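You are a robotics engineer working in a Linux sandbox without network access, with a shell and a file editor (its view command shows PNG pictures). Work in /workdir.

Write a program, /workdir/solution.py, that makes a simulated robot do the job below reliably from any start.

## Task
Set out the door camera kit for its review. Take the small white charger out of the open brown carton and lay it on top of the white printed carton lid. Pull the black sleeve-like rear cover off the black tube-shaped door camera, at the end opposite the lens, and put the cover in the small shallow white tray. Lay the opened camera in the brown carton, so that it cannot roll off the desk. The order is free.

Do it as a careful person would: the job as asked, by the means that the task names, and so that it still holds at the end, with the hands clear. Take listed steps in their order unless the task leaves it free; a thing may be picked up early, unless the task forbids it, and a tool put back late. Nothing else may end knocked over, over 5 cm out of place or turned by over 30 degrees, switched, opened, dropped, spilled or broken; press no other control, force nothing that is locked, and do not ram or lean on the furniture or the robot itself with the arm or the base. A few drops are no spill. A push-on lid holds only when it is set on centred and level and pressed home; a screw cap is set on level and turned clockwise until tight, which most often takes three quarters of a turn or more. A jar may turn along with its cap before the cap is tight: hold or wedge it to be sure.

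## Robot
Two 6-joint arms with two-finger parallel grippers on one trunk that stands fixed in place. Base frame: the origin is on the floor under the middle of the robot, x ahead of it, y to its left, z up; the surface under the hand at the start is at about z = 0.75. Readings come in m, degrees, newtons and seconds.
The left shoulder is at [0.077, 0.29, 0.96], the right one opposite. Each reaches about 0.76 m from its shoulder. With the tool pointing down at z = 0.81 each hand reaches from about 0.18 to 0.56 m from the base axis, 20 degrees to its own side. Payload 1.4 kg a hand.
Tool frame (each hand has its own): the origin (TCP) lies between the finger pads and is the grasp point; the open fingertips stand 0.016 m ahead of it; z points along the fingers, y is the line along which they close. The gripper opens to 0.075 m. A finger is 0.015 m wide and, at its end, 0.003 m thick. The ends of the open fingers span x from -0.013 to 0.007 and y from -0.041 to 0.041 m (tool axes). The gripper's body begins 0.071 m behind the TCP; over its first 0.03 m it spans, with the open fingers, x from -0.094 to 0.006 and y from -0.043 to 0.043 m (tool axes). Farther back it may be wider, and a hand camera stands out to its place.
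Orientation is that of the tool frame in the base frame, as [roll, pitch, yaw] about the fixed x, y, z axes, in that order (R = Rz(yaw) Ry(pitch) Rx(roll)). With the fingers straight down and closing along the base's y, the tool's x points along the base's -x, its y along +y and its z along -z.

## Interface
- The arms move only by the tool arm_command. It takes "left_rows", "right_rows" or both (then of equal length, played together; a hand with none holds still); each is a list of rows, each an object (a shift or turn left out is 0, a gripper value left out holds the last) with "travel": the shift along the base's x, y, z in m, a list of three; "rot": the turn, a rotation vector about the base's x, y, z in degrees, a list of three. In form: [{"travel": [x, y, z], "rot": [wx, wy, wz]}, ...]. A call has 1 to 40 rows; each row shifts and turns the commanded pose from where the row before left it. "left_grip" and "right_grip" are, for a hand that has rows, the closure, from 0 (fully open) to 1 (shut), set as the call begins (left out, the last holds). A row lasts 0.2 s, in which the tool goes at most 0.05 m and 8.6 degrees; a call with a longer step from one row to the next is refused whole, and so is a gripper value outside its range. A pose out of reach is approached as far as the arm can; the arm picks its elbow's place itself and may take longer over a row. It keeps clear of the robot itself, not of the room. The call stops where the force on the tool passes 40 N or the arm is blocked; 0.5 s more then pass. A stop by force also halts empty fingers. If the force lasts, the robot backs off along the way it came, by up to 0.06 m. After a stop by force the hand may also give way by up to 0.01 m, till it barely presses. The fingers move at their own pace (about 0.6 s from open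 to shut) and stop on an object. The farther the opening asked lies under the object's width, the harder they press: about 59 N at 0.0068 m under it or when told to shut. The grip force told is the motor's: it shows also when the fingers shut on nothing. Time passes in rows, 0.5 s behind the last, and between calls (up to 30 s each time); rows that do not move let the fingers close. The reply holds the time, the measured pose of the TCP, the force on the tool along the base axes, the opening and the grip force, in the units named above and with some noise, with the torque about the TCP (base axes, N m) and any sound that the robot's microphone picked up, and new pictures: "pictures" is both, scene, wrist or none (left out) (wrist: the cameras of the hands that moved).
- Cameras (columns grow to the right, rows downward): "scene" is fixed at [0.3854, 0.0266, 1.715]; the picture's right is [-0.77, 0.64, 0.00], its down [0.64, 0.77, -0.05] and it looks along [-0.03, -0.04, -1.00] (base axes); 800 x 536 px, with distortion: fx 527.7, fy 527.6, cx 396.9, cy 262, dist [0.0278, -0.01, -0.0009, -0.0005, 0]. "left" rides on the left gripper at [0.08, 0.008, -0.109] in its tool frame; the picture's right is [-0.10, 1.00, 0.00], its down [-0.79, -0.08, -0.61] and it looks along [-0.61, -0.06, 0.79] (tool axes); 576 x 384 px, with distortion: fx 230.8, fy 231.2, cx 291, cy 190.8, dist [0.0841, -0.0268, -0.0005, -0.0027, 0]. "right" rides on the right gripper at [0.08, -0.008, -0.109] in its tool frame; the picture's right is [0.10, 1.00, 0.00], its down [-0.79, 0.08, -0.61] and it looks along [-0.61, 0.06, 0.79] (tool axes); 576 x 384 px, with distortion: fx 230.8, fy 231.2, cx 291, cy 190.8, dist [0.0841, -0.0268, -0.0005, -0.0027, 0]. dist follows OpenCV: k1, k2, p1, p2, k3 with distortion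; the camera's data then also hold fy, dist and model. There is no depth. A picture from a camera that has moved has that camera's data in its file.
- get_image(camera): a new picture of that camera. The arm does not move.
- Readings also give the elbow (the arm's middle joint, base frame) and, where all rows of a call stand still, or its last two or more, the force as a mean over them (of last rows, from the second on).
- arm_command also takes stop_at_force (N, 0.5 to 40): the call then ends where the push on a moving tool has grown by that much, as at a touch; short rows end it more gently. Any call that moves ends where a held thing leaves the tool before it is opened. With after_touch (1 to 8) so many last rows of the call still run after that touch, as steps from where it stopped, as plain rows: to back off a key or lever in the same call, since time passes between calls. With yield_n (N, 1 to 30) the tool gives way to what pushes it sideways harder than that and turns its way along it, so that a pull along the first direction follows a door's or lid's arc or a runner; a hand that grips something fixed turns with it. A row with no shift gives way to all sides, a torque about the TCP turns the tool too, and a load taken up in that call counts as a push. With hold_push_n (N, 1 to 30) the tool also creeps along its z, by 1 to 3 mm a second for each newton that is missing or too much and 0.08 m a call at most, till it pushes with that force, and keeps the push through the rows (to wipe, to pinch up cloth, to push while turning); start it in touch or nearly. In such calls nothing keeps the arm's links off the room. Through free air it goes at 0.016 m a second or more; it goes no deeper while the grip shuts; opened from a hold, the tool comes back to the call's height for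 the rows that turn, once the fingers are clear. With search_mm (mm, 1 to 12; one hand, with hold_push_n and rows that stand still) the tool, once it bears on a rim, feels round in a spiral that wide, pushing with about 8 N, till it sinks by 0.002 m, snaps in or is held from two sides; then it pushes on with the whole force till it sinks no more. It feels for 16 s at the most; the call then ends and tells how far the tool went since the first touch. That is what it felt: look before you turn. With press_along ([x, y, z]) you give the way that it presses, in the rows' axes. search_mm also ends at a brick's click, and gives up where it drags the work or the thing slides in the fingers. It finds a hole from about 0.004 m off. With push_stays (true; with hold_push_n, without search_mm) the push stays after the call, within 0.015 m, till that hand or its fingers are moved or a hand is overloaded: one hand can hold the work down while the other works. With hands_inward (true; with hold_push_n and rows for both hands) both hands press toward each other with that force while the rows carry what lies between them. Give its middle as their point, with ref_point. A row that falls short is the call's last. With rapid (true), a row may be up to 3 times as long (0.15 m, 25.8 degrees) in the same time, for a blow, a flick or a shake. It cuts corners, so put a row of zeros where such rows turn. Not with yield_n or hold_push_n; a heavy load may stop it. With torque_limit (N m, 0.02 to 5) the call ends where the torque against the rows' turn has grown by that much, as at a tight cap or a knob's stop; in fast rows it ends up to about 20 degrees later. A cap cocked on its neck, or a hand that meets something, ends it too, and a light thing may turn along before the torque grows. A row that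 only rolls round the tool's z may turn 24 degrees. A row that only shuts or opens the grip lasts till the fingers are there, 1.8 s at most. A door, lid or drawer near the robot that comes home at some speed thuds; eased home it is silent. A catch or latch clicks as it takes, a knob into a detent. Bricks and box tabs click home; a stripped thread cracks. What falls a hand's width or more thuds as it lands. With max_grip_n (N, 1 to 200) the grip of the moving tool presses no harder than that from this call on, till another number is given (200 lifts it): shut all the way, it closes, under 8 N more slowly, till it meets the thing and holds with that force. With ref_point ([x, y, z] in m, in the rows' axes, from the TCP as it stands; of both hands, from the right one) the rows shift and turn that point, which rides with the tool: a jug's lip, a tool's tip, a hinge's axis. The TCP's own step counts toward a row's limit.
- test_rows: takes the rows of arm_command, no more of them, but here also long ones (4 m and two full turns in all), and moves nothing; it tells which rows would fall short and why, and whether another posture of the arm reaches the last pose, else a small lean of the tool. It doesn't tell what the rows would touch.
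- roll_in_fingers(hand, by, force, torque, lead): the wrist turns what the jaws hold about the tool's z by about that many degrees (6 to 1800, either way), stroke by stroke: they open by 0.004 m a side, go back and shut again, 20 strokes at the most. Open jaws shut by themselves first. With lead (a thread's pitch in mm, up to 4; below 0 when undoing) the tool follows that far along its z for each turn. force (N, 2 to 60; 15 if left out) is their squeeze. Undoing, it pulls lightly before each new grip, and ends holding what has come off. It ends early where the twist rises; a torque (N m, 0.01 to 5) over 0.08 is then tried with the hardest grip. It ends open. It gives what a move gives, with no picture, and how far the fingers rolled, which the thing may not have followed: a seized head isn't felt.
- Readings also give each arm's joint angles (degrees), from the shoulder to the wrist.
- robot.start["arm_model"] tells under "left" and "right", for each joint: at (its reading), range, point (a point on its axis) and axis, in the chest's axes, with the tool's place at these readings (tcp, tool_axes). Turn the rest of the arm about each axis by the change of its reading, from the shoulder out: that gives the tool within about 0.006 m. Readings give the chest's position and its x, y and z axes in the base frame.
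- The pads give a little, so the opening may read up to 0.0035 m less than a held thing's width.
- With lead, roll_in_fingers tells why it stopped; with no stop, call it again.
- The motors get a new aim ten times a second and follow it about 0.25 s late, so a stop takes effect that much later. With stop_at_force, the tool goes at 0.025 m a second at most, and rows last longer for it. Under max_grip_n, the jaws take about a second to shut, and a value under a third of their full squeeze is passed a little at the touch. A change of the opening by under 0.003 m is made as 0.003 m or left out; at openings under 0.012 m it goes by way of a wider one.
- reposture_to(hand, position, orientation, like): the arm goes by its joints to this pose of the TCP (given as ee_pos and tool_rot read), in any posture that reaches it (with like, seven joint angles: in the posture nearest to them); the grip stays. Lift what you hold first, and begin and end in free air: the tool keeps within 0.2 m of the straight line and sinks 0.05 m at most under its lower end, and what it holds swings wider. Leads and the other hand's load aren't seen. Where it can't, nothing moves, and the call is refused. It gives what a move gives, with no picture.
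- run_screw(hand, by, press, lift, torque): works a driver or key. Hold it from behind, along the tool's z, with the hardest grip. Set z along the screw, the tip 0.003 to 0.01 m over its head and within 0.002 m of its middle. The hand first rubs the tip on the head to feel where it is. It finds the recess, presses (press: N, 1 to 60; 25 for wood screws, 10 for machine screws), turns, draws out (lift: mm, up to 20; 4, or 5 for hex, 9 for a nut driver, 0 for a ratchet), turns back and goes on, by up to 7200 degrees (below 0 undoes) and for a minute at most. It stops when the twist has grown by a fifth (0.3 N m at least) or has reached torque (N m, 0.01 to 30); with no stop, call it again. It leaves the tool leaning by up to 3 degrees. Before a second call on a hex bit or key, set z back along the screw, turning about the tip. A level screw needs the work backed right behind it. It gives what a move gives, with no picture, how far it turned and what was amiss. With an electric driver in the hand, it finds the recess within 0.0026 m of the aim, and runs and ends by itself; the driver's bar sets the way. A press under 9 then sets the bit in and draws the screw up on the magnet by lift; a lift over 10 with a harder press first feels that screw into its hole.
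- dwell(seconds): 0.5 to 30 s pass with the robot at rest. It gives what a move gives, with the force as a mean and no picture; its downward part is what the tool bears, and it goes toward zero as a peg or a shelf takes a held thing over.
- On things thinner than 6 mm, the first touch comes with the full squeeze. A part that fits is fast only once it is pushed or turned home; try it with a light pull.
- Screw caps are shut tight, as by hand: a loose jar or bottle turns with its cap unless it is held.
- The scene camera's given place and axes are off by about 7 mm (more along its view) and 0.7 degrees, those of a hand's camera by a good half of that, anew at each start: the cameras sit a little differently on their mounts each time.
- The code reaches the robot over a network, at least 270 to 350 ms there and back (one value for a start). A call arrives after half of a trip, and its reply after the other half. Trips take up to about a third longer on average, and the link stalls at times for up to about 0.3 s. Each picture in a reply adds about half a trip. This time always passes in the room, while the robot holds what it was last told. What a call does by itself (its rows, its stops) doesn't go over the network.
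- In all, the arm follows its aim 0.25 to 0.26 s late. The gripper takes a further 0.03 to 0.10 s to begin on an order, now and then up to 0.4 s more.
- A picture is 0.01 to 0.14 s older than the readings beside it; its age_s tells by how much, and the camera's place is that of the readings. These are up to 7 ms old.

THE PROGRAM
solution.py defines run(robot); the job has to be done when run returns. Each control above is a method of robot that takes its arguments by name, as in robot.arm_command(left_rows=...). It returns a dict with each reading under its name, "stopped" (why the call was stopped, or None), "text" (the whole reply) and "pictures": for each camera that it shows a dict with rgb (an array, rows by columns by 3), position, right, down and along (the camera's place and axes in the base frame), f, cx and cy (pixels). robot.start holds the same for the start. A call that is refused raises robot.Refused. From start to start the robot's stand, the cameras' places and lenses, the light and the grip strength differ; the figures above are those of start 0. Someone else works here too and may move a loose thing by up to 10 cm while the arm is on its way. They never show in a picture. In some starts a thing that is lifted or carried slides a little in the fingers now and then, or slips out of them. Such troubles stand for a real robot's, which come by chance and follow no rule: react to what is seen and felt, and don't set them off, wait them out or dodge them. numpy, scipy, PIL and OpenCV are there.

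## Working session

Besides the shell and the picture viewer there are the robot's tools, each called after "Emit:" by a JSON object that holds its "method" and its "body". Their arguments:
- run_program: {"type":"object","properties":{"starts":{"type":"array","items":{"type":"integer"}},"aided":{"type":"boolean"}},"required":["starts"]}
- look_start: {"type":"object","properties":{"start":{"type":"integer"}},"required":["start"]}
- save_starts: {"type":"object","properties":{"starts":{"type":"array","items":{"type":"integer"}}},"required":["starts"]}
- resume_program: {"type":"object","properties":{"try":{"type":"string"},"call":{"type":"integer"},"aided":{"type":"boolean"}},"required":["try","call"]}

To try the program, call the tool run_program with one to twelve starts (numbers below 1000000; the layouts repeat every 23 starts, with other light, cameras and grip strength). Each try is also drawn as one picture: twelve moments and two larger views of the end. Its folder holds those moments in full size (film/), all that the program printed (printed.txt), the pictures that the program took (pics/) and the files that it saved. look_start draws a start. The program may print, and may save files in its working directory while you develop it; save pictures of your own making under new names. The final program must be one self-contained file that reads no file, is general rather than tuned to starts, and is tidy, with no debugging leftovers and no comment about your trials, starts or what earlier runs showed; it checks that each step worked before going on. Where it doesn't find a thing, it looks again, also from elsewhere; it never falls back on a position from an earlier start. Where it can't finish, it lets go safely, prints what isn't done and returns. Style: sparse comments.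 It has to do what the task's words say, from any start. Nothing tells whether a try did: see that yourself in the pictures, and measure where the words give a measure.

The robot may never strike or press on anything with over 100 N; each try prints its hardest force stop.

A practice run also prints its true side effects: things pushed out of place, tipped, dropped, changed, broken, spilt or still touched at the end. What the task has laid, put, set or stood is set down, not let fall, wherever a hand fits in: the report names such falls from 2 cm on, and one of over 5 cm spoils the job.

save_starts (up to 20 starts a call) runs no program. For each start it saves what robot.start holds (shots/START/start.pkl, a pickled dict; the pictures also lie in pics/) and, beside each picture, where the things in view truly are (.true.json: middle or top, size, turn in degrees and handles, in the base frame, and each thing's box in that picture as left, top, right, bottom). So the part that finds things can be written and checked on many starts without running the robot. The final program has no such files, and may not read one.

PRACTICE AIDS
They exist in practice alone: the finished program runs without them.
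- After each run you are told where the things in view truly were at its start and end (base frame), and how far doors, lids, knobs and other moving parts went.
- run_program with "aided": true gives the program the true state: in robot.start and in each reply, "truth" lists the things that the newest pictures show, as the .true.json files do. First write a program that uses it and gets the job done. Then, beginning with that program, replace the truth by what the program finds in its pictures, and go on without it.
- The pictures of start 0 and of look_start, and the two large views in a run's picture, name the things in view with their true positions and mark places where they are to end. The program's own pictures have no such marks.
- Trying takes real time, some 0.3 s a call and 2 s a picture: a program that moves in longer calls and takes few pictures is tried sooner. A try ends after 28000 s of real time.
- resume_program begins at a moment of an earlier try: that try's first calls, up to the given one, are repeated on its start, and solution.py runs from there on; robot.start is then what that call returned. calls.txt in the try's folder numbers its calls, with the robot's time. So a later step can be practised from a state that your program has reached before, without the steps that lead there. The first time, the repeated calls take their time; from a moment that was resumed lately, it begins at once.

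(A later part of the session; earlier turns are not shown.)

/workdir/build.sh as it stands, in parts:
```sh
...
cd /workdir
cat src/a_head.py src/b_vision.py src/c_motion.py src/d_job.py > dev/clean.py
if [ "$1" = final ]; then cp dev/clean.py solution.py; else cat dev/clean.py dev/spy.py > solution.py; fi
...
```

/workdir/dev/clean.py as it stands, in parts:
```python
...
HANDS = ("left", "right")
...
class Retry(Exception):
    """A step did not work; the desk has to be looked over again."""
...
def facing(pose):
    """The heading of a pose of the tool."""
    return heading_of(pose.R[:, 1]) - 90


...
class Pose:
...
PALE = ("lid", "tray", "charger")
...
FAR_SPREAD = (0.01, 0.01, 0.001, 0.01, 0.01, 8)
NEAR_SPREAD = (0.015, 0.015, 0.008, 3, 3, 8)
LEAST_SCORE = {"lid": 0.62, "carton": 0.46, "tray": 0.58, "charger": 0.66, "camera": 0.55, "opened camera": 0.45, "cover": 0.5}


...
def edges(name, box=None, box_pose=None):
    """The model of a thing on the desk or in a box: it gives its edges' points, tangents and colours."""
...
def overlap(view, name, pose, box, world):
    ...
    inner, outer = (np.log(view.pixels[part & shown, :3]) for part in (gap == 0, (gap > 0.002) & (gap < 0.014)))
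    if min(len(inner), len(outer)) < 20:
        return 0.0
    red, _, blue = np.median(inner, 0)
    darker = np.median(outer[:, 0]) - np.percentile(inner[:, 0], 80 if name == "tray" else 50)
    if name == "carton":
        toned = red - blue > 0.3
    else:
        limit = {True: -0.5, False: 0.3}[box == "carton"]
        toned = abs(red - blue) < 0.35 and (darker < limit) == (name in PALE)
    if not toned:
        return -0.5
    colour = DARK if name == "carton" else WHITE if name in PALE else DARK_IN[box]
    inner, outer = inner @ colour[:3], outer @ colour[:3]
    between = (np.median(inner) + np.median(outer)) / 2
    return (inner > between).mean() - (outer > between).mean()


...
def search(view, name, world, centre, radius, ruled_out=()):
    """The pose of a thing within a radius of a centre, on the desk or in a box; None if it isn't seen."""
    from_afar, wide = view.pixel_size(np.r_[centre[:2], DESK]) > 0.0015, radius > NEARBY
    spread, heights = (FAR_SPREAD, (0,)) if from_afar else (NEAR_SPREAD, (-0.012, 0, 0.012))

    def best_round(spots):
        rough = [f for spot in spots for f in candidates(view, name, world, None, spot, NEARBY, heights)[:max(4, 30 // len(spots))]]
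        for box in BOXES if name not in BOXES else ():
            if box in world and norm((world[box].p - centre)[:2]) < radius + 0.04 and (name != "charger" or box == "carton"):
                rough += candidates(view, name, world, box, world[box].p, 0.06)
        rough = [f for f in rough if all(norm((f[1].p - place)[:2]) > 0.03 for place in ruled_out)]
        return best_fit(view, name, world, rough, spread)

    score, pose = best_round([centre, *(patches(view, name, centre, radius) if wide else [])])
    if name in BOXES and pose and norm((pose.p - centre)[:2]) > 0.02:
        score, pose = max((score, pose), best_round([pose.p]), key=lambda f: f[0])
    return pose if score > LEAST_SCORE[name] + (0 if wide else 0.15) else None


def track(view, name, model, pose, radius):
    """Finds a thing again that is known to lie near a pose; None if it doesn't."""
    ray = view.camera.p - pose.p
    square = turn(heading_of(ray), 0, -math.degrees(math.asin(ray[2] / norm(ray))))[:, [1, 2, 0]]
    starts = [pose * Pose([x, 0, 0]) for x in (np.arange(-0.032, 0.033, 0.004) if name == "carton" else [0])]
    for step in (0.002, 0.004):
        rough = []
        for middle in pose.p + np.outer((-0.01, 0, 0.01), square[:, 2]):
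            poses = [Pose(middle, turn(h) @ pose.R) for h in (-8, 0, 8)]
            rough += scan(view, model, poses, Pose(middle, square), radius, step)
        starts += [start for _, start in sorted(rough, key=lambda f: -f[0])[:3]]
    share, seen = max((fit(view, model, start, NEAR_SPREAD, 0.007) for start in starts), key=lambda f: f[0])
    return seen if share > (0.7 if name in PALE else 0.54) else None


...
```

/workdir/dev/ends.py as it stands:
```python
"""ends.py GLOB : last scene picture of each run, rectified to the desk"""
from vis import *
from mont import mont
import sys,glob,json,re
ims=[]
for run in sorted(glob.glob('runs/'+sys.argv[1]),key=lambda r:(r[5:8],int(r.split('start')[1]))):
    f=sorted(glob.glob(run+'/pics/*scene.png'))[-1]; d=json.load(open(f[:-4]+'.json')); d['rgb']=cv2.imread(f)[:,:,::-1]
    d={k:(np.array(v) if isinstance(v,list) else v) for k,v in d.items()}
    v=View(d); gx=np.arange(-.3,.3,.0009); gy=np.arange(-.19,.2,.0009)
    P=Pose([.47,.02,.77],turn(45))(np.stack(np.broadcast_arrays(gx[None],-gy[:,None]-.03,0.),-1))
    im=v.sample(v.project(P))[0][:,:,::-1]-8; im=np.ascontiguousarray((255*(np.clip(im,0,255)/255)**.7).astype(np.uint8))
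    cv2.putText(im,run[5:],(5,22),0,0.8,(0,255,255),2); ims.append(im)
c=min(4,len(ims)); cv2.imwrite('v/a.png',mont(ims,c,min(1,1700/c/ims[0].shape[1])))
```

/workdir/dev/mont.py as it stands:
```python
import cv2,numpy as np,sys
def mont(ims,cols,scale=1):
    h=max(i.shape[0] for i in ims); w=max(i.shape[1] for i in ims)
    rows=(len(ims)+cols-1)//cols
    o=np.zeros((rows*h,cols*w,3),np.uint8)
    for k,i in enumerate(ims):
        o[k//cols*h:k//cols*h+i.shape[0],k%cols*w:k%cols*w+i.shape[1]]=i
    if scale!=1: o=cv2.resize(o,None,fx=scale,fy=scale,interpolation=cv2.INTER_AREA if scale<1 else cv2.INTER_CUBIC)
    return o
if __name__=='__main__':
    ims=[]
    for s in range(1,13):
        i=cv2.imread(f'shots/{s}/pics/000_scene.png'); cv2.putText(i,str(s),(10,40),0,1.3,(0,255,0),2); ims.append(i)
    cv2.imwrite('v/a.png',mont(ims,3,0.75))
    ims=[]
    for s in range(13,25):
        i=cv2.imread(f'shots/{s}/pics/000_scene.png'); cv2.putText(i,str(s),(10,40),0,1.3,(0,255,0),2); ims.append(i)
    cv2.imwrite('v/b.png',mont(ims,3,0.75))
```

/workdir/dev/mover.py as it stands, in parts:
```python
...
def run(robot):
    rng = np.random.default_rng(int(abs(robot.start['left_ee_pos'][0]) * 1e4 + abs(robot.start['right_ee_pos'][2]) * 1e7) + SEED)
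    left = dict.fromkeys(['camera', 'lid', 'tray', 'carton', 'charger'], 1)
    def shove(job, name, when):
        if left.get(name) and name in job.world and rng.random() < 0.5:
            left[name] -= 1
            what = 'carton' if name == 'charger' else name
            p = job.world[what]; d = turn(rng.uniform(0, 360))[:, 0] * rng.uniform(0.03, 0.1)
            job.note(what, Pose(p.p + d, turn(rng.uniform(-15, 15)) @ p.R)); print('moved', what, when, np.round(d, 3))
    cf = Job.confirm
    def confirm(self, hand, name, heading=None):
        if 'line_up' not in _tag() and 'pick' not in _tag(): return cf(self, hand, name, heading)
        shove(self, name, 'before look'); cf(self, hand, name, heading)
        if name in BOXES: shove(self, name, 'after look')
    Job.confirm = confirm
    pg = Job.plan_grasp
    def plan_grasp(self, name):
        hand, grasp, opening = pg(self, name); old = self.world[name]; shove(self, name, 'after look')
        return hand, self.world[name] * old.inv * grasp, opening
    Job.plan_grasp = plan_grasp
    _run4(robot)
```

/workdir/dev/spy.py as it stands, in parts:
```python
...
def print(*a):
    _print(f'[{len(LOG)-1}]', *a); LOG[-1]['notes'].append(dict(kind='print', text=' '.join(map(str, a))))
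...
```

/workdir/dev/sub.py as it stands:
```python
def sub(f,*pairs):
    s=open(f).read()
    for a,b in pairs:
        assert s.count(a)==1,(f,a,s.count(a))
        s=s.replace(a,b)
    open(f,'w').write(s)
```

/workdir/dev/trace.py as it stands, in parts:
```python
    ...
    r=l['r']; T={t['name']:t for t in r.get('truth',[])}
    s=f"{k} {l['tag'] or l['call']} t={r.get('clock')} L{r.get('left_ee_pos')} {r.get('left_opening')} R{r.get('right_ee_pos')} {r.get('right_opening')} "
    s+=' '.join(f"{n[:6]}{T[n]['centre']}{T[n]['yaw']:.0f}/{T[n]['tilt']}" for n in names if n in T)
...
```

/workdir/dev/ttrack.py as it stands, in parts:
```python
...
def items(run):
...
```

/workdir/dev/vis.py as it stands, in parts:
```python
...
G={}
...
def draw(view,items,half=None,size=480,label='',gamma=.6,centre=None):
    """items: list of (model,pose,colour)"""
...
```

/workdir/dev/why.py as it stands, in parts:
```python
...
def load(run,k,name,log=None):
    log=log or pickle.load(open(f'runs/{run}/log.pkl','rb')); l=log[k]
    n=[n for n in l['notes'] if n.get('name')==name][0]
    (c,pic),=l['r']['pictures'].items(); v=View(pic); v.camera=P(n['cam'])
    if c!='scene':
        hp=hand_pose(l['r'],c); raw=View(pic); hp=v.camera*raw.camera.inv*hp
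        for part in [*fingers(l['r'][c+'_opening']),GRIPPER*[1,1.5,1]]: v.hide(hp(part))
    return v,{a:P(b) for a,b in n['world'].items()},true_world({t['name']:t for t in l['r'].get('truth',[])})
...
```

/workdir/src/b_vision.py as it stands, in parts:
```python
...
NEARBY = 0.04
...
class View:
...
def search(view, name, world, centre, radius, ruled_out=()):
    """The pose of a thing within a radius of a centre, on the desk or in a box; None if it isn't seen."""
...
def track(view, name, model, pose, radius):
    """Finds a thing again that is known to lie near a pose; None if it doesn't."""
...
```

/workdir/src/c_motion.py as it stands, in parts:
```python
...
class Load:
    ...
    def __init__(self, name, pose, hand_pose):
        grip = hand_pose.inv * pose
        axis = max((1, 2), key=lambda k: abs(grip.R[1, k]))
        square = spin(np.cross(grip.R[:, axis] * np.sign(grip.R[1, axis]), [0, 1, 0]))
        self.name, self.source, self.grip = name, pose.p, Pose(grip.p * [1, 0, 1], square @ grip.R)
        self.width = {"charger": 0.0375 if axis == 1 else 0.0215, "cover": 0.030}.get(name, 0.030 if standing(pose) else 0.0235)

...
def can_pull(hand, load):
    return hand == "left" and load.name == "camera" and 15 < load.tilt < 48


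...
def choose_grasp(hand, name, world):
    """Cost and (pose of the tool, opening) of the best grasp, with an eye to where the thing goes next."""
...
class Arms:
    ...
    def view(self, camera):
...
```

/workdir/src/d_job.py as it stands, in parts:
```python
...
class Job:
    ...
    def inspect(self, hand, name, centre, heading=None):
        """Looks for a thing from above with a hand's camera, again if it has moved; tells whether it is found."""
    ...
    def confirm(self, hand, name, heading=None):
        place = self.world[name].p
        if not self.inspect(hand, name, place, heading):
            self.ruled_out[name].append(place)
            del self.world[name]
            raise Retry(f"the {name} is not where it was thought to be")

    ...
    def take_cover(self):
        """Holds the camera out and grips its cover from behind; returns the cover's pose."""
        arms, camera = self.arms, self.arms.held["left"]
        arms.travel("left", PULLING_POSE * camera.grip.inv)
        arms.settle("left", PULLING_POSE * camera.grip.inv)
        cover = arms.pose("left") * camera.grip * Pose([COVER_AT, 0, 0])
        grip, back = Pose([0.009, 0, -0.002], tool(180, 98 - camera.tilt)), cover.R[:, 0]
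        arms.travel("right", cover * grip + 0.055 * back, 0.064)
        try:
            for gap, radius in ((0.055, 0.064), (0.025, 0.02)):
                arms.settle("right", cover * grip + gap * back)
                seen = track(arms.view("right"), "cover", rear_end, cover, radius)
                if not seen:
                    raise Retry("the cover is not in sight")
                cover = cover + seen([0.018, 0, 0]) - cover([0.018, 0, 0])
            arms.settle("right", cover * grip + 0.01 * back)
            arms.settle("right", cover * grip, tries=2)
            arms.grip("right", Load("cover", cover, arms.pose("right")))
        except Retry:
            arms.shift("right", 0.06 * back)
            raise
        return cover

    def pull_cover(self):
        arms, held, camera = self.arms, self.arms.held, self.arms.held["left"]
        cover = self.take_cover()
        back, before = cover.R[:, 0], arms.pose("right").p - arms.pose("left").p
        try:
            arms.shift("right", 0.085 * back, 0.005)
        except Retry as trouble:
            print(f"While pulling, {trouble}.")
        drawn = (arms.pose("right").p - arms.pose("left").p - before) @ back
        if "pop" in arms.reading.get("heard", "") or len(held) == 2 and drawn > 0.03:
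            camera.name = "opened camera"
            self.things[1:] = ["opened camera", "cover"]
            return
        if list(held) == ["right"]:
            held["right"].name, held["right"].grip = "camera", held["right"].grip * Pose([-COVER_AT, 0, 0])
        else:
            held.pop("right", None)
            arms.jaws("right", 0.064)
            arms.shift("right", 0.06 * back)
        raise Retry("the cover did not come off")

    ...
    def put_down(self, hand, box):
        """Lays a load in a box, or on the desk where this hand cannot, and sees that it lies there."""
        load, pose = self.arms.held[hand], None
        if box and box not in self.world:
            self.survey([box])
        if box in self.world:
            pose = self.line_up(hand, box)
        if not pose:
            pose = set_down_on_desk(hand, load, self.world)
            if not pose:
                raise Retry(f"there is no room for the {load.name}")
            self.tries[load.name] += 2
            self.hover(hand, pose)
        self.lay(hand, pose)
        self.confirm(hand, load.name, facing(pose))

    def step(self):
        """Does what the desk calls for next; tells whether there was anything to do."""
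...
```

```bash
cd /workdir && cat > /tmp/e.py <<'EOF'
import sys; sys.path.insert(0,'dev')
from sub import sub
sub('src/b_vision.py',
('''LEAST_SCORE = {"lid": 0.62, "carton": 0.46, "tray": 0.58, "charger": 0.66, "camera": 0.55, "opened camera": 0.45, "cover": 0.5}
''','''FAR_SCORE = {"lid": 0.62, "carton": 0.46, "tray": 0.58, "charger": 0.66, "camera": 0.55, "opened camera": 0.5, "cover": 0.55}
NEAR_SCORE = {**FAR_SCORE, "camera": 0.58, "opened camera": 0.67, "cover": 0.72}
'''),
('''        limit = {True: -0.5, False: 0.3}[box == "carton"]
        toned = abs(red - blue) < 0.35 and (darker < limit) == (name in PALE)
''','''        toned = -0.7 < red - blue < 0.5 and (darker < (-0.5 if box == "carton" else 0.35)) == (name in PALE)
'''),
('''    spread, heights = (FAR_SPREAD, (0,)) if from_afar else (NEAR_SPREAD, (-0.012, 0, 0.012))
''','''    spread, heights, least = (FAR_SPREAD, (0,), FAR_SCORE) if from_afar else (NEAR_SPREAD, (-0.012, 0, 0.012), NEAR_SCORE)
'''),
('''    return pose if score > LEAST_SCORE[name] + (0 if wide else 0.15) else None
''','''    return pose if score > (least[name] if wide else max(least[name], FAR_SCORE[name] + 0.15)) else None
'''),
('''    return seen if share > (0.7 if name in PALE else 0.54) else None
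''','''    return seen if share > (0.56 if "camera" in name or name == "carton" else 0.7) else None
'''))
sub('src/d_job.py',
('''        self.confirm(hand, load.name, facing(pose))

    def step''','''        if not self.inspect(hand, load.name, self.world[load.name].p, facing(pose)):
            raise Retry(f"the {load.name} is not seen where it was laid")

    def step'''))
EOF
python3 /tmp/e.py; ./build.sh; cat dev/vis.py | head -40; grep -n "LEAST_SCORE" -r dev src | grep -v clean.py
```

```text
1262 solution.py
import os,cv2,numpy as np
G={}
for f in ('a_head','b_vision','c_motion'): exec(compile(open(f'src/{f}.py').read(),f,'exec'),G)
globals().update({k:v for k,v in G.items() if not k.startswith('__')})
def draw(view,items,half=None,size=480,label='',gamma=.6,centre=None):
    """items: list of (model,pose,colour)"""
    im=(255*(np.clip(view.pixels[:,:,2::-1]-8,0,255)/255.)**gamma)
    im=(im*(0.7+0.3*view.pixels[:,:,3:])).astype(np.uint8)
    P=[view.project(m(p,view.camera.p,0.003)[0]) for m,p,_ in items]
    allp=np.vstack(P); c=(allp.min(0)+allp.max(0))/2 if centre is None else np.array(centre); h=half or np.ptp(allp,axis=0).max()*0.62+6
    s=size/(2*h); M=np.array([[s,0,size/2-s*c[0]],[0,s,size/2-s*c[1]]])
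    o=cv2.warpAffine(im,M,(size,size),flags=cv2.INTER_CUBIC)
    for q,(_,_,col) in zip(P,items):
        for u in q@M[:,:2].T+M[:,2]:
            if np.abs(u).max()<5000: cv2.circle(o,(int(u[0]*16),int(u[1]*16)),20,col,-1,cv2.LINE_AA,4)
    cv2.putText(o,label,(4,16),0,0.5,(0,0,0),3); cv2.putText(o,label,(4,16),0,0.5,(0,255,255),1)
    return o
def hand_pose(r,h): return Pose(r[h+'_ee_pos'],Rotation.from_euler('xyz',r[h+'_tool_rot'],degrees=True).as_matrix())
def true_world(T):
    w={}
    for n,k in (('carton','camera carton'),('lid','carton lid'),('tray','parts tray')):
        if k in T: w[n]=Pose(T[k]['centre'][:2]+[DESK],turn(T[k]['yaw']+180))
    if 'door camera' in T and 'fisheye lens' in T:
        c=np.array(T['door camera']['centre']); d=c-np.array(T['fisheye lens']['centre'])
        w['camera']=w['opened camera']=Pose(c,turn(heading_of(d),0,-math.degrees(math.asin(d[2]/norm(d)))))
    if 'usb charger' in T:
        t=T['usb charger']; w['charger']=Pose(t['centre'],turn(t['yaw']+90,0,90-t['tilt']))
    if 'rear cover' in T:
        t=T['rear cover']; w['cover']=Pose(t['centre'],turn(t['yaw']+90,0,90-t['tilt']))
    return w
dev/tcarton4.py:12:            load=l['tag'].split('/')[0][9:]; box=GOALS[load]; n=l['notes'][0]; v=view2(l['r'],n,load); s=''; G['LEAST_SCORE'][box]=-1
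dev/tcarton2.py:6:    old=t*Pose([*d,0]); old.p[2]=DESK; G['LEAST_SCORE']['carton']=0
dev/tcarton.py:32:        G['LEAST_SCORE']['carton']=0
dev/tcarton3.py:12:    v=view_of(c); t=Pose(*c['true']); res={}; G['LEAST_SCORE']['carton']=0
```

```bash
cd /workdir && cat > /tmp/e.py <<'EOF'
import sys; sys.path.insert(0,'dev')
from sub import sub
sub('src/b_vision.py',('else 0.35)) == (name in PALE)','else 0.3)) == (name in PALE)'))
sub('src/c_motion.py',
('''        self.width = {"charger"''','''        self.pulls = 0
        self.width = {"charger"'''),
('''load.name == "camera" and 15 < load.tilt < 48''','''load.name == "camera" and 15 < load.tilt < 48 and load.pulls < 3'''))
sub('src/d_job.py',
('''track(arms.view("right"), "cover", rear_end''','''track(arms.view("right"), "camera", rear_end'''),
('''        cover = self.take_cover()
''','''        camera.pulls += 1
        cover = self.take_cover()
'''))
EOF
python3 /tmp/e.py; ./build.sh; cat > dev/t39.py <<'EOF'
from vis import *
import pickle,sys
def P(t): return None if t is None else Pose(*t)
log=pickle.load(open('runs/021_start39/log.pkl','rb'))
bf=G['best_fit']
def spy(view,name,world,rough,spread):
    q,p=bf(view,name,world,rough,spread); print('   ',name,round(q,2),None if p is None else (np.round(p.p,3),round(p.heading))); return q,p
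G['best_fit']=spy
for k in (78,80,82,86,88,99,114,140):
    l=log[k]
    for n in l['notes']:
        if n['kind']=='fit' and n['name']=='cover':
            c=list(l['r']['pictures'])[0]; v=View(l['r']['pictures'][c]); v.camera=P(n['cam']); w={a:P(b) for a,b in n['world'].items()}
            print(k); r=search(v,'cover',w,w['cover'].p,NEARBY); print('  ->',r is not None); break
EOF
python3 dev/t39.py
```

```text
1264 solution.py
78
    cover 0.9 (array([ 0.586, -0.071,  0.76 ]), 41)
  -> True
80
    cover 0.59 (array([ 0.631, -0.19 ,  0.75 ]), -2)
  -> False
82
    cover 0.93 (array([ 0.586, -0.073,  0.761]), 40)
  -> True
86
    cover 0.64 (array([ 0.249, -0.446,  0.773]), 116)
  -> False
88
    cover 0.72 (array([ 0.243, -0.447,  0.78 ]), 113)
  -> True
99
    cover 0.64 (array([ 0.624, -0.191,  0.752]), 44)
  -> False
114
    cover 0.69 (array([ 0.628, -0.191,  0.746]), 38)
  -> False
140
    cover 0.65 (array([ 0.624, -0.191,  0.752]), 43)
  -> False
```

Emit:
{"method": "run_program", "body": {"starts": [39,40,41,42,43,44], "aided": true}}

```text
start 39: the program ran to its end; ended at 189 s after 80 calls; force stops 0; side effects: none; picture: runs/022_start39/film.png
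truly, at the start (base frame, m): usb charger middle [0.539, 0.182, 0.779], turned -135.0 degrees; carton lid middle [0.29, -0.035, 0.761], turned -135.0 degrees; door camera middle [0.467, 0.052, 0.767], turned 131.0 degrees; camera carton middle [0.551, 0.171, 0.775], turned -135.0 degrees; fisheye lens middle [0.437, 0.023, 0.765], turned -19.0 degrees; focus ring middle [0.444, 0.03, 0.765], turned to 60.0 degrees (shut 0.0, open 120.0); camera antenna middle [0.441, 0.045, 0.757], turned to 0.9 degrees (shut 0.0, open 90.0); rear cover middle [0.485, 0.069, 0.769], turned 131.0 degrees; parts tray middle [0.587, -0.064, 0.755], turned -135.0 degrees; power bank middle [0.294, -0.443, 0.761], turned -65.0 degrees
truly, at the end (base frame, m): usb charger middle [0.291, -0.033, 0.783], turned 137.0 degrees; carton lid middle [0.29, -0.035, 0.761], turned -135.0 degrees; door camera middle [0.569, 0.168, 0.769], turned 131.0 degrees; camera carton middle [0.551, 0.171, 0.775], turned -135.0 degrees; power bank button middle [0.277, -0.466, 0.773], slid to -0.0 (shut 0.0, open 0.002); power bank middle [0.294, -0.443, 0.761], turned -65.0 degrees; mains switch middle [0.301, -0.66, 0.795], turned to -11.0 degrees (shut -11.0, open 11.0); pen middle [0.142, -0.693, 0.755], turned -115.0 degrees; stubby screwdriver middle [0.191, -0.785, 0.766], turned -25.0 degrees; back leaf middle [0.568, -0.519, 0.81], turned to 28.0 degrees (shut 0.0, open 28.0); caution sign middle [0.569, -0.489, 0.81], turned 179.0 degrees; usb stick middle [0.283, -0.848, 0.754], turned -105.0 degrees
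truly, parts that move: focus ring turns from 0 (shut) to 120 (open) degrees: 60 at the start, 59.7 to 60 on the way, 59.7 at the end; camera antenna turns from 0 (shut) to 90 (open) degrees: 0.9 at the start, 0.8 to 0.9 on the way, 0.9 at the end; mains switch turns from -11 (shut) to 11 (open) degrees: -11 at the start, -11 to -11 on the way, -11 at the end; back leaf turns from 0 (shut) to 28 (open) degrees: 28 at the start, 28 to 28 on the way, 28 at the end; power bank button slides from 0 (shut) to 2 (open) mm: -0 at the start, -0 to -0 on the way, -0 at the end; left mouse button turns from 0 (shut) to 2 (open) degrees: -0 at the start, -0 to -0 on the way, -0 at the end; scroll wheel turns from 0 (shut) to 360 (open) degrees: -0 at the start, -0 to -0 on the way, -0 at the end; right mouse button turns from 0 (shut) to 2 (open) degrees: -0 at the start, -0 to -0 on the way, -0 at the end
calls 81 cpu 19

start 40: the program ran to its end; ended at 187 s after 79 calls; force stops 0; side effects: none; picture: runs/022_start40/film.png
truly, at the start (base frame, m): usb charger middle [0.575, 0.217, 0.779], turned -135.0 degrees; carton lid middle [0.325, 0.0, 0.761], turned -135.0 degrees; door camera middle [0.503, 0.088, 0.767], turned 131.0 degrees; camera carton middle [0.586, 0.206, 0.775], turned -135.0 degrees; fisheye lens middle [0.472, 0.059, 0.765], turned -19.0 degrees; focus ring middle [0.479, 0.066, 0.765], turned to 60.0 degrees (shut 0.0, open 120.0); rear cover middle [0.52, 0.105, 0.769], turned 131.0 degrees; camera antenna middle [0.477, 0.08, 0.757], turned to 0.9 degrees (shut 0.0, open 90.0); parts tray middle [0.622, -0.028, 0.755], turned -135.0 degrees; power bank middle [0.329, -0.408, 0.761], turned -65.0 degrees
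truly, at the end (base frame, m): usb charger middle [0.315, -0.003, 0.783], turned 153.0 degrees; carton lid middle [0.325, -0.002, 0.761], turned -135.0 degrees; door camera middle [0.599, 0.207, 0.769], turned 133.0 degrees; camera carton middle [0.584, 0.208, 0.775], turned -134.0 degrees; power bank button middle [0.312, -0.431, 0.773], slid to -0.0 (shut 0.0, open 0.002); mains switch middle [0.337, -0.625, 0.795], turned to -11.0 degrees (shut -11.0, open 11.0); power bank middle [0.329, -0.408, 0.761], turned -65.0 degrees; pen middle [0.177, -0.658, 0.755], turned -115.0 degrees; stubby screwdriver middle [0.226, -0.749, 0.766], turned -25.0 degrees; usb stick middle [0.318, -0.813, 0.754], turned -105.0 degrees; back leaf middle [0.604, -0.484, 0.81], turned to 28.0 degrees (shut 0.0, open 28.0); caution sign middle [0.604, -0.454, 0.81], turned 179.0 degrees
truly, parts that move: focus ring turns from 0 (shut) to 120 (open) degrees: 60 at the start, 58.7 to 60 on the way, 58.7 at the end; camera antenna turns from 0 (shut) to 90 (open) degrees: 0.9 at the start, 0.3 to 0.9 on the way, 0.9 at the end; mains switch turns from -11 (shut) to 11 (open) degrees: -11 at the start, -11 to -11 on the way, -11 at the end; back leaf turns from 0 (shut) to 28 (open) degrees: 28 at the start, 28 to 28 on the way, 28 at the end; power bank button slides from 0 (shut) to 2 (open) mm: -0 at the start, -0 to -0 on the way, -0 at the end; left mouse button turns from 0 (shut) to 2 (open) degrees: -0 at the start, -0 to -0 on the way, -0 at the end; scroll wheel turns from 0 (shut) to 360 (open) degrees: -0 at the start, -0 to -0 on the way, -0 at the end; right mouse button turns from 0 (shut) to 2 (open) degrees: -0 at the start, -0 to -0 on the way, -0 at the end
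calls 80 cpu 20

start 41: the program ran to its end; ended at 189 s after 79 calls; force stops 0; side effects: none; picture: runs/022_start41/film.png
truly, at the start (base frame, m): usb charger middle [0.539, 0.182, 0.779], turned -135.0 degrees; carton lid middle [0.29, -0.035, 0.761], turned -135.0 degrees; door camera middle [0.467, 0.052, 0.767], turned 131.0 degrees; camera carton middle [0.551, 0.171, 0.775], turned -135.0 degrees; fisheye lens middle [0.437, 0.023, 0.765], turned -19.0 degrees; focus ring middle [0.444, 0.03, 0.765], turned to 60.0 degrees (shut 0.0, open 120.0); camera antenna middle [0.441, 0.045, 0.757], turned to 0.9 degrees (shut 0.0, open 90.0); rear cover middle [0.485, 0.069, 0.769], turned 131.0 degrees; parts tray middle [0.587, -0.064, 0.755], turned -135.0 degrees; power bank middle [0.294, -0.443, 0.761], turned -65.0 degrees
truly, at the end (base frame, m): usb charger middle [0.289, -0.036, 0.783], turned 136.0 degrees; carton lid middle [0.288, -0.035, 0.761], turned -135.0 degrees; door camera middle [0.561, 0.173, 0.769], turned 132.0 degrees; camera carton middle [0.546, 0.174, 0.775], turned -136.0 degrees; power bank button middle [0.277, -0.467, 0.773], slid to -0.0 (shut 0.0, open 0.002); power bank middle [0.294, -0.443, 0.761], turned -65.0 degrees; mains switch middle [0.301, -0.66, 0.795], turned to -11.0 degrees (shut -11.0, open 11.0); pen middle [0.141, -0.693, 0.755], turned -115.0 degrees; caution sign middle [0.569, -0.489, 0.81], turned 179.0 degrees; stubby screwdriver middle [0.191, -0.785, 0.766], turned -25.0 degrees; back leaf middle [0.568, -0.519, 0.81], turned to 28.0 degrees (shut 0.0, open 28.0); usb stick middle [0.283, -0.849, 0.754], turned -105.0 degrees
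truly, parts that move: focus ring turns from 0 (shut) to 120 (open) degrees: 60 at the start, 60 to 60.1 on the way, 60 at the end; camera antenna turns from 0 (shut) to 90 (open) degrees: 0.9 at the start, 0.9 to 0.9 on the way, 0.9 at the end; mains switch turns from -11 (shut) to 11 (open) degrees: -11 at the start, -11 to -11 on the way, -11 at the end; back leaf turns from 0 (shut) to 28 (open) degrees: 28 at the start, 28 to 28 on the way, 28 at the end; power bank button slides from 0 (shut) to 2 (open) mm: -0 at the start, -0 to -0 on the way, -0 at the end; left mouse button turns from 0 (shut) to 2 (open) degrees: -0 at the start, -0 to -0 on the way, -0 at the end; right mouse button turns from 0 (shut) to 2 (open) degrees: -0 at the start, -0 to -0 on the way, -0 at the end; scroll wheel turns from 0 (shut) to 360 (open) degrees: -0 at the start, -0 to -0 on the way, -0 at the end
calls 80 cpu 20

start 42: the program ran to its end; ended at 741 s after 222 calls; force stops 0; side effects: none; picture: runs/022_start42/film.png
truly, at the start (base frame, m): usb charger middle [0.575, 0.217, 0.779], turned -135.0 degrees; carton lid middle [0.325, 0.0, 0.761], turned -135.0 degrees; door camera middle [0.503, 0.088, 0.767], turned 131.0 degrees; camera carton middle [0.586, 0.206, 0.775], turned -135.0 degrees; fisheye lens middle [0.472, 0.059, 0.765], turned -19.0 degrees; focus ring middle [0.479, 0.066, 0.765], turned to 60.0 degrees (shut 0.0, open 120.0); camera antenna middle [0.477, 0.08, 0.757], turned to 0.9 degrees (shut 0.0, open 90.0); rear cover middle [0.52, 0.105, 0.769], turned 131.0 degrees; parts tray middle [0.622, -0.028, 0.755], turned -135.0 degrees; power bank middle [0.329, -0.408, 0.761], turned -65.0 degrees
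truly, at the end (base frame, m): usb charger middle [0.323, -0.005, 0.783], turned 150.0 degrees; carton lid middle [0.325, 0.0, 0.761], turned -135.0 degrees; door camera middle [0.613, 0.202, 0.769], turned 133.0 degrees; camera carton middle [0.585, 0.207, 0.775], turned -134.0 degrees; power bank button middle [0.312, -0.431, 0.773], slid to -0.0 (shut 0.0, open 0.002); mains switch middle [0.337, -0.625, 0.795], turned to -11.0 degrees (shut -11.0, open 11.0); power bank middle [0.329, -0.408, 0.761], turned -65.0 degrees; pen middle [0.177, -0.658, 0.755], turned -115.0 degrees; stubby screwdriver middle [0.226, -0.749, 0.766], turned -25.0 degrees; usb stick middle [0.318, -0.813, 0.754], turned -105.0 degrees; back leaf middle [0.604, -0.484, 0.81], turned to 28.0 degrees (shut 0.0, open 28.0); caution sign middle [0.604, -0.454, 0.81], turned 179.0 degrees
truly, parts that move: focus ring turns from 0 (shut) to 120 (open) degrees: 60 at the start, 59.5 to 60 on the way, 59.5 at the end; camera antenna turns from 0 (shut) to 90 (open) degrees: 0.9 at the start, 0.2 to 1.5 on the way, 0.9 at the end; back leaf turns from 0 (shut) to 28 (open) degrees: 28 at the start, 28 to 28 on the way, 28 at the end; power bank button slides from 0 (shut) to 2 (open) mm: -0 at the start, -0 to -0 on the way, -0 at the end; left mouse button turns from 0 (shut) to 2 (open) degrees: -0 at the start, -0 to -0 on the way, -0 at the end; scroll wheel turns from 0 (shut) to 360 (open) degrees: -0 at the start, -0 to -0 on the way, -0 at the end; right mouse button turns from 0 (shut) to 2 (open) degrees: -0 at the start, -0 to -0 on the way, -0 at the end; down arrow key slides from 0 (shut) to 2 (open) mm: -0 at the start, -0 to -0 on the way, -0 at the end
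[9] Looking again: the charger does not lie under the hand as expected.
[47] Looking again: the camera slipped out.
[60] Looking again: the camera slipped out.
[99] Looking again: the cover slipped out.
[109] Looking again: the hands cannot get at the cover.
[119] Looking again: the hands cannot get at the cover.
[129] Looking again: the hands cannot get at the cover.
[139] Looking again: the hands cannot get at the cover.
[149] Looking again: the hands cannot get at the cover.
[159] Looking again: the hands cannot get at the cover.
[169] Looking again: the hands cannot get at the cover.
[179] Looking again: the hands cannot get at the cover.
[189] Looking again: the hands cannot get at the cover.
calls 223 cpu 114

start 43: the program ran to its end; ended at 199 s after 78 calls; force stops 0; side effects: none; picture: runs/022_start43/film.png
truly, at the start (base frame, m): usb charger middle [0.575, 0.217, 0.779], turned -135.0 degrees; carton lid middle [0.325, 0.0, 0.761], turned -135.0 degrees; door camera middle [0.503, 0.088, 0.767], turned 131.0 degrees; camera carton middle [0.586, 0.206, 0.775], turned -135.0 degrees; fisheye lens middle [0.472, 0.059, 0.765], turned -19.0 degrees; camera antenna middle [0.477, 0.08, 0.757], turned to 0.9 degrees (shut 0.0, open 90.0); focus ring middle [0.479, 0.066, 0.765], turned to 60.0 degrees (shut 0.0, open 120.0); rear cover middle [0.52, 0.105, 0.769], turned 131.0 degrees; parts tray middle [0.622, -0.028, 0.755], turned -135.0 degrees; power bank middle [0.329, -0.408, 0.761], turned -65.0 degrees
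truly, at the end (base frame, m): usb charger middle [0.323, -0.006, 0.783], turned 148.0 degrees; carton lid middle [0.324, 0.0, 0.761], turned -135.0 degrees; door camera middle [0.585, 0.217, 0.769], turned 135.0 degrees; camera carton middle [0.58, 0.21, 0.775], turned -135.0 degrees; power bank button middle [0.312, -0.431, 0.773], slid to -0.0 (shut 0.0, open 0.002); mains switch middle [0.337, -0.625, 0.795], turned to -11.0 degrees (shut -11.0, open 11.0); power bank middle [0.329, -0.408, 0.761], turned -65.0 degrees; pen middle [0.177, -0.658, 0.755], turned -115.0 degrees; stubby screwdriver middle [0.226, -0.749, 0.766], turned -25.0 degrees; usb stick middle [0.318, -0.813, 0.754], turned -105.0 degrees; back leaf middle [0.604, -0.484, 0.81], turned to 28.0 degrees (shut 0.0, open 28.0); caution sign middle [0.604, -0.454, 0.81], turned 179.0 degrees
truly, parts that move: camera antenna turns from 0 (shut) to 90 (open) degrees: 0.9 at the start, 0.2 to 0.9 on the way, 0.9 at the end; focus ring turns from 0 (shut) to 120 (open) degrees: 60 at the start, 58.4 to 60 on the way, 58.5 at the end; back leaf turns from 0 (shut) to 28 (open) degrees: 28 at the start, 28 to 28 on the way, 28 at the end; left mouse button turns from 0 (shut) to 2 (open) degrees: -0 at the start, -0 to -0 on the way, -0 at the end; scroll wheel turns from 0 (shut) to 360 (open) degrees: -0 at the start, -0 to -0 on the way, -0 at the end; right mouse button turns from 0 (shut) to 2 (open) degrees: -0 at the start, -0 to -0 on the way, -0 at the end; down arrow key slides from 0 (shut) to 2 (open) mm: -0 at the start, -0 to -0 on the way, -0 at the end; left arrow key slides from 0 (shut) to 2 (open) mm: -0 at the start, -0 to -0 on the way, -0 at the end
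calls 79 cpu 33

start 44: the program ran to its end; ended at 190 s after 80 calls; force stops 0; side effects: none; picture: runs/022_start44/film.png
truly, at the start (base frame, m): usb charger middle [0.575, 0.217, 0.779], turned -135.0 degrees; carton lid middle [0.325, 0.0, 0.761], turned -135.0 degrees; door camera middle [0.503, 0.088, 0.767], turned 131.0 degrees; camera carton middle [0.586, 0.206, 0.775], turned -135.0 degrees; fisheye lens middle [0.472, 0.059, 0.765], turned -19.0 degrees; focus ring middle [0.479, 0.066, 0.765], turned to 60.0 degrees (shut 0.0, open 120.0); camera antenna middle [0.477, 0.08, 0.757], turned to 0.9 degrees (shut 0.0, open 90.0); rear cover middle [0.52, 0.105, 0.769], turned 131.0 degrees; parts tray middle [0.622, -0.028, 0.755], turned -135.0 degrees; power bank middle [0.329, -0.408, 0.761], turned -65.0 degrees; power bank button middle [0.312, -0.431, 0.773], slid to -0.0 (shut 0.0, open 0.002)
truly, at the end (base frame, m): usb charger middle [0.324, -0.005, 0.783], turned 134.0 degrees; carton lid middle [0.325, 0.0, 0.761], turned -135.0 degrees; door camera middle [0.61, 0.202, 0.769], turned 132.0 degrees; camera carton middle [0.587, 0.202, 0.775], turned -132.0 degrees; power bank button middle [0.312, -0.431, 0.773], slid to -0.0 (shut 0.0, open 0.002); mains switch middle [0.337, -0.625, 0.795], turned to -11.0 degrees (shut -11.0, open 11.0); power bank middle [0.329, -0.408, 0.761], turned -65.0 degrees; pen middle [0.177, -0.658, 0.755], turned -115.0 degrees; stubby screwdriver middle [0.226, -0.749, 0.766], turned -25.0 degrees; usb stick middle [0.318, -0.813, 0.754], turned -105.0 degrees; back leaf middle [0.604, -0.484, 0.81], turned to 28.0 degrees (shut 0.0, open 28.0); caution sign middle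 [0.604, -0.454, 0.81], turned 179.0 degrees
truly, parts that move: focus ring turns from 0 (shut) to 120 (open) degrees: 60 at the start, 59.6 to 60.1 on the way, 59.6 at the end; camera antenna turns from 0 (shut) to 90 (open) degrees: 0.9 at the start, 0.6 to 0.9 on the way, 0.9 at the end; power bank button slides from 0 (shut) to 2 (open) mm: -0 at the start, -0 to -0 on the way, -0 at the end; back leaf turns from 0 (shut) to 28 (open) degrees: 28 at the start, 28 to 28 on the way, 28 at the end; left mouse button turns from 0 (shut) to 2 (open) degrees: -0 at the start, -0 to -0 on the way, -0 at the end; scroll wheel turns from 0 (shut) to 360 (open) degrees: -0 at the start, -0 to -0 on the way, -0 at the end; right mouse button turns from 0 (shut) to 2 (open) degrees: -0 at the start, -0 to -0 on the way, -0 at the end; right control key slides from 0 (shut) to 2 (open) mm: -0 at the start, -0 to -0 on the way, -0 at the end
calls 81 cpu 22
```

```bash
cd /workdir && python3 dev/lv.py 022_start42 0 112 | cut -c1-250;  python3 dev/lv.py 022_start42 188 225 | cut -c1-250; python3 dev/ends.py '022*'
```

```text
2 survey/view  |carton 0.71 d[ 8 14 0] h0 |carton 0.71 d[ 8 14 0] h0 |lid 0.94 d[ 4 11 0] h-0 |lid 0.94 d[ 4 11 0] h-0 |tray 0.86 [ 0.63  -0.016  0.75 ] |tray 0.86 [ 0.63  -0.016  0.75 ] |onlid 0.00 |charge 0.97 d[ 7 15 2] h1 |camera 0.82 [0.509 0.10
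4 pick:charger/plan_grasp/confirm/inspect:charger/view  |carton 0.62 d[ 9 -8 1] h-1 |carton 0.60 d[ 4 -5 3] h-1 |charge 1.04 d[-4 3 1] h-1  
7 pick:charger/follow/view  |charge 0.98 d[2 0 1] h-2  
9 pick:charger/follow/view  |charge 0.68 d[0 0 1] h-2 !!Looking again: the charger does not lie under the hand as expected.  
11 survey/view  |carton 0.70 d[ 8 14 0] h-0 |lid 0.94 d[ 4 11 0] h-0 |tray 0.86 [ 0.63  -0.017  0.75 ] |charge 1.03 d[ 7 15 2] h1 |camera 0.87 [0.509 0.101 0.767]  
13 pick:charger/plan_grasp/confirm/inspect:charger/view  |carton 0.62 d[ 4 -5 3] h-1 |charge 1.05 d[ 0 -1 2] h-1  
16 pick:charger/follow/view  |charge 0.98 d[ 2 -2 2] h-2  
18 pick:charger/follow/view  |charge 0.98 d[1 0 2] h-2  
24 pd:charger/line_up/confirm/inspect:lid/view  |lid 0.96 d[-1 -9 6] h-1 |lid 0.96 d[-1 -9 6] h-1  
27 pd:charger/line_up/view  |lid 0.92 d[ 2 -7 4] h-1  
34 pd:charger/inspect:charger/view  |lid 0.96 d[ -1 -11  5] h-1 |charge 0.00 |onlid 1.00 d[7 1 5] h164  
36 survey/view  |carton 0.75 d[ 8 14 0] h-0 |lid 0.94 d[ 4 11 0] h-0 |tray 0.86 [ 0.63  -0.017  0.75 ] |charge 0.00 |onlid 1.00 d[ 7 10 0] h165 |camera 0.87 [0.509 0.102 0.767]  
38 pick:camera/plan_grasp/confirm/inspect:camera/view  |camera 0.87 d[ 4 -10 -1] h-1  
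41 pick:camera/follow/view  |camera 0.71 d[ 3 -6 -2] h-0  
43 pick:camera/follow/view  |camera 0.75 d[ 2 -4 -1] h0  
47 pull_cover/take_cover/travel  !!Looking again: the camera slipped out. stopped in row 9 (left hand): the held thing left the tool; the commanded pose is now the measured one 
49 survey/view  |carton 0.75 d[ 8 14 0] h-0 |lid 0.94 d[ 4 11 0] h0 |tray 0.86 [ 0.63  -0.017  0.75 ] |charge 0.00 |onlid 1.00 d[7 9 0] h165 |camera 0.80 [0.454 0.135 0.767]  
51 pick:camera/plan_grasp/confirm/inspect:camera/view  |camera 0.85 d[ 4 -8 -4] h-0  
54 pick:camera/follow/view  |camera 0.77 d[ 2 -5 -3] h-0  
56 pick:camera/follow/view  |camera 0.79 d[ 2 -4 -2] h-0  
60 pull_cover/take_cover/travel  !!Looking again: the camera slipped out. stopped in row 5 (left hand): the held thing left the tool; the commanded pose is now the measured one 
62 survey/view  |carton 0.75 d[ 8 14 0] h-0 |lid 0.94 d[ 4 11 0] h-0 |tray 0.86 [ 0.63  -0.017  0.75 ] |charge 0.00 |onlid 1.00 d[7 9 0] h165 |camera 0.77 [0.413 0.164 0.767]  
64 pick:camera/plan_grasp/confirm/inspect:camera/view  |camera 0.86 d[ 3 -8 -4] h-1  
67 pick:camera/follow/view  |camera 0.75 d[ 1 -5 -3] h-1  
69 pick:camera/follow/view  |camera 0.78 d[-1 -4 -1] h-0  
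77 pull_cover/take_cover/view  |camera 0.82 d[ 1 -20 -6] h-3  
79 pull_cover/take_cover/view  |camera 0.83 d[ 4 -21 -5] h-2  
83 pull_cover/shift   pop
86 pd:opened camera/line_up/confirm/inspect:carton/view  |carton 0.65 d[16 3 2] h-1  
89 pd:opened camera/line_up/view  |carton 0.65 d[ 4 -4 3] h-2  
97 pd:opened camera/inspect:opened camera/view  |carton 0.62 d[16 3 19] h-1 |opened 0.71 d[-3 5 12] h-5  
99 pd:cover/line_up/confirm/inspect:tray/travel  !!Looking again: the cover slipped out. stopped in row 4 (right hand): the held thing left the tool; the commanded pose is now the measured one 
101 survey/view  |carton 0.67 d[ 8 14 0] h0 |lid 0.94 d[ 4 11 0] h0 |tray 0.86 [0.631 0.003 0.75 ] |charge 0.00 |onlid 1.00 d[6 8 0] h165 |opened 0.74 [0.628 0.219 0.77 ] |cover 0.91 [ 0.694 -0.023  0.768]  
103 pick:cover/plan_grasp/confirm/inspect:cover/view  |tray 0.92 d[ 0 -14 -2] h3 |tray 0.92 d[ 0 -14 -2] h3 |cover 0.98 d[ 7  3 -10] h7  
106 pick:cover/plan_grasp/confirm/inspect:cover/view  |tray 0.94 d[ 2 -12  9] h-0 |cover 1.00 d[ 4 -10  3] h-54  
109 pick:cover/plan_grasp/confirm/inspect:cover/view  |tray 0.78 d[ -3 -9 -12] h5 |cover 0.99 d[ 1 -5 -13] h-48 !!Looking again: the hands cannot get at the cover.  
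111 survey/view  |carton 0.67 d[ 8 14 0] h0 |lid 0.94 d[ 4 11 0] h0 |tray 0.86 [0.631 0.003 0.75 ] |tray 0.86 [0.631 0.003 0.75 ] |charge 0.00 |onlid 1.00 d[6 9 0] h165 |opened 0.76 [0.629 0.222 0.77 ] |cover 0.97 [ 0.694 -0.023  0.768]  
189 pick:cover/plan_grasp/confirm/inspect:cover/view  |tray 0.79 d[ -3 -9 -12] h5 |cover 0.99 d[ 2 -5 -13] h-50 !!Looking again: the hands cannot get at the cover.  
191 survey/view  |carton 0.66 d[ 8 14 0] h0 |lid 0.94 d[ 4 11 0] h0 |tray 0.86 [0.631 0.003 0.75 ] |tray 0.86 [0.631 0.003 0.75 ] |charge 0.00 |onlid 1.00 d[7 9 0] h165 |opened 0.80 [0.619 0.219 0.77 ] |cover 0.97 [ 0.694 -0.023  0.768]  
193 pick:cover/plan_grasp/confirm/inspect:cover/view  |tray 0.91 d[ 0 -13 -2] h3 |tray 0.91 d[ 0 -13 -2] h3 |cover 0.98 d[ 7 4 -9] h4  
196 pick:cover/follow/view  |cover 0.95 d[ 9 2 -7] h-15  
198 pick:cover/follow/view  |cover 0.97 d[12 2 -5] h-39  
208 pd:cover/line_up/confirm/inspect:tray/travel   right hand out of reach, approached as far as the arm can: row 36 (row 36: the arm can't take that pose from this posture; short by 0.01 m and 3.0 deg
209 pd:cover/line_up/confirm/inspect:tray/view  |tray 0.95 d[-12 -4 -7] h4  
212 pd:cover/line_up/view  |tray 0.95 d[-2 2 -6] h3  
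219 pd:cover/inspect:cover/travel   right hand out of reach, approached as far as the arm can: row 14 (row 14: the arm can't take that pose from this posture; short by 0.004 m and 2.0 de
220 pd:cover/inspect:cover/view  |tray 0.82 d[-3 0 -4] h4 |cover 0.85 d[ 1  3 -10] h4  
222 survey/view  |carton 0.67 d[ 8 14 0] h0 |lid 0.94 d[ 4 11 0] h0 |tray 0.73 [0.624 0.004 0.75 ] |tray 0.72 [0.624 0.005 0.75 ] |tray 0.70 [0.622 0.005 0.75 ] |charge 0.00 |onlid 1.00 d[7 9 0] h165 |opened 0.77 [0.629 0.221 0.77 ] |cover 0.87 [0.63
```

View /workdir/v/a.png

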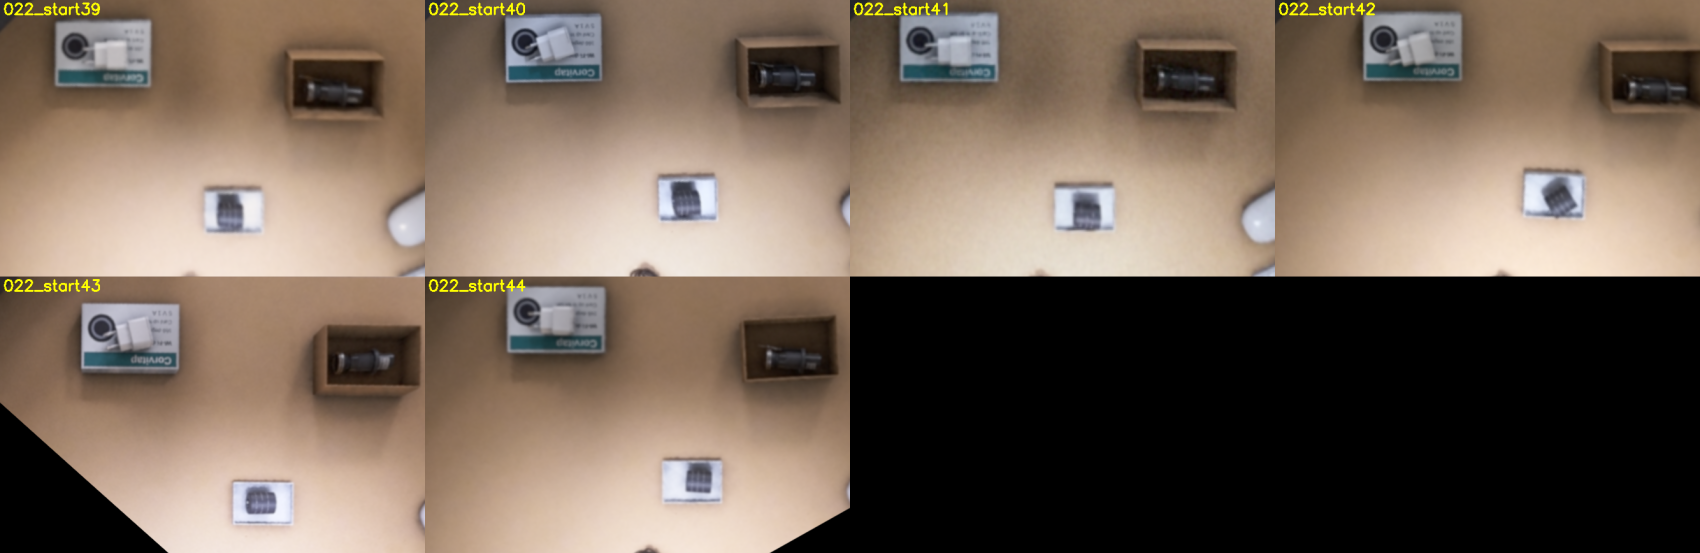

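```bash
cd /workdir && cat > dev/t42.py <<'EOF'
from vis import *
import pickle,sys
def P(t): return None if t is None else Pose(*t)
log=pickle.load(open('runs/022_start42/log.pkl','rb'))
for k in (83,84,85,98,99,100):
    r=log[k]['r']; print(k,log[k]['tag'][-40:],round(r['clock'],1),np.round(r['right_ee_pos'],3),np.round(r['right_tool_rot']),r['right_opening'])
ims=[]
for k in (97,101,103,106,109,193,196,198):
    l=log[k]; T={t['name']:t for t in l['r'].get('truth',[])}
    if 'rear cover' in T: print(k,{a:T['rear cover'][a] for a in ('centre','yaw','tilt')})
    for n in l['notes']:
        if n.get('name')=='cover' and n['pose'] is not None:
            c=list(l['r']['pictures'])[0]; v=View(l['r']['pictures'][c]); v.camera=P(n['cam']); p=P(n['pose'])
            ims.append(draw(v,[(edges('cover'),p,(0,255,0))],half=90,size=300,label=str(k)))
            if 'world' in n:
                w={a:P(b) for a,b in n['world'].items()}; w['cover']=p
                print('  ',np.round(p.p,3),np.round(p.R[:,0],2),[round(choose_grasp(h,'cover',w)[0],1) for h in HANDS])
cv2.imwrite('v/a.png',np.hstack(ims[:6]))
EOF
python3 dev/t42.py
```

```text
83 pull_cover/shift 204.9 [ 0.445 -0.16   0.854] [-147.   56.  -72.] 0.0264
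84 /line_up/confirm/inspect:carton/stand_by 209.0 [ 0.397 -0.248  0.86 ] [ 179.   35. -140.] 0.0258
85 ra/line_up/confirm/inspect:carton/travel 215.4 [ 0.397 -0.248  0.86 ] [ 180.   35. -140.] 0.0258
98 er/line_up/confirm/inspect:tray/stand_by 243.3 [ 0.397 -0.249  0.86 ] [ 180.   35. -140.] 0.0258
99 over/line_up/confirm/inspect:tray/travel 245.3 [ 0.43  -0.216  0.869] [-179.   35. -139.] 0.0
100 survey/stand_by 250.0 [ 0.24  -0.498  0.979] [180.  10. 135.] 0.0
97 {'centre': [0.418, -0.229, 0.849], 'yaw': -105.0, 'tilt': 40}
   [ 0.694 -0.023  0.768] [ 0.  0. -1.] [30, np.float64(21.1)]
103 {'centre': [0.685, -0.035, 0.768], 'yaw': -133.0, 'tilt': 0}
   [ 0.692 -0.032  0.758] [ 0.01 -0.01 -1.  ] [30, 30]
106 {'centre': [0.685, -0.035, 0.768], 'yaw': -133.0, 'tilt': 0}
   [ 0.689 -0.045  0.771] [-0.   -0.01 -1.  ] [30, np.float64(16.3)]
109 {'centre': [0.685, -0.035, 0.768], 'yaw': -133.0, 'tilt': 0}
   [ 0.686 -0.04   0.755] [-0.   -0.03 -1.  ] [30, 30]
193 {'centre': [0.685, -0.035, 0.768], 'yaw': -133.0, 'tilt': 0}
   [ 0.692 -0.031  0.759] [ 0.01 -0.01 -1.  ] [30, np.float64(29.8)]
196 {'centre': [0.685, -0.035, 0.768], 'yaw': -133.0, 'tilt': 0}
198 {'centre': [0.685, -0.035, 0.768], 'yaw': -133.0, 'tilt': 0}
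```

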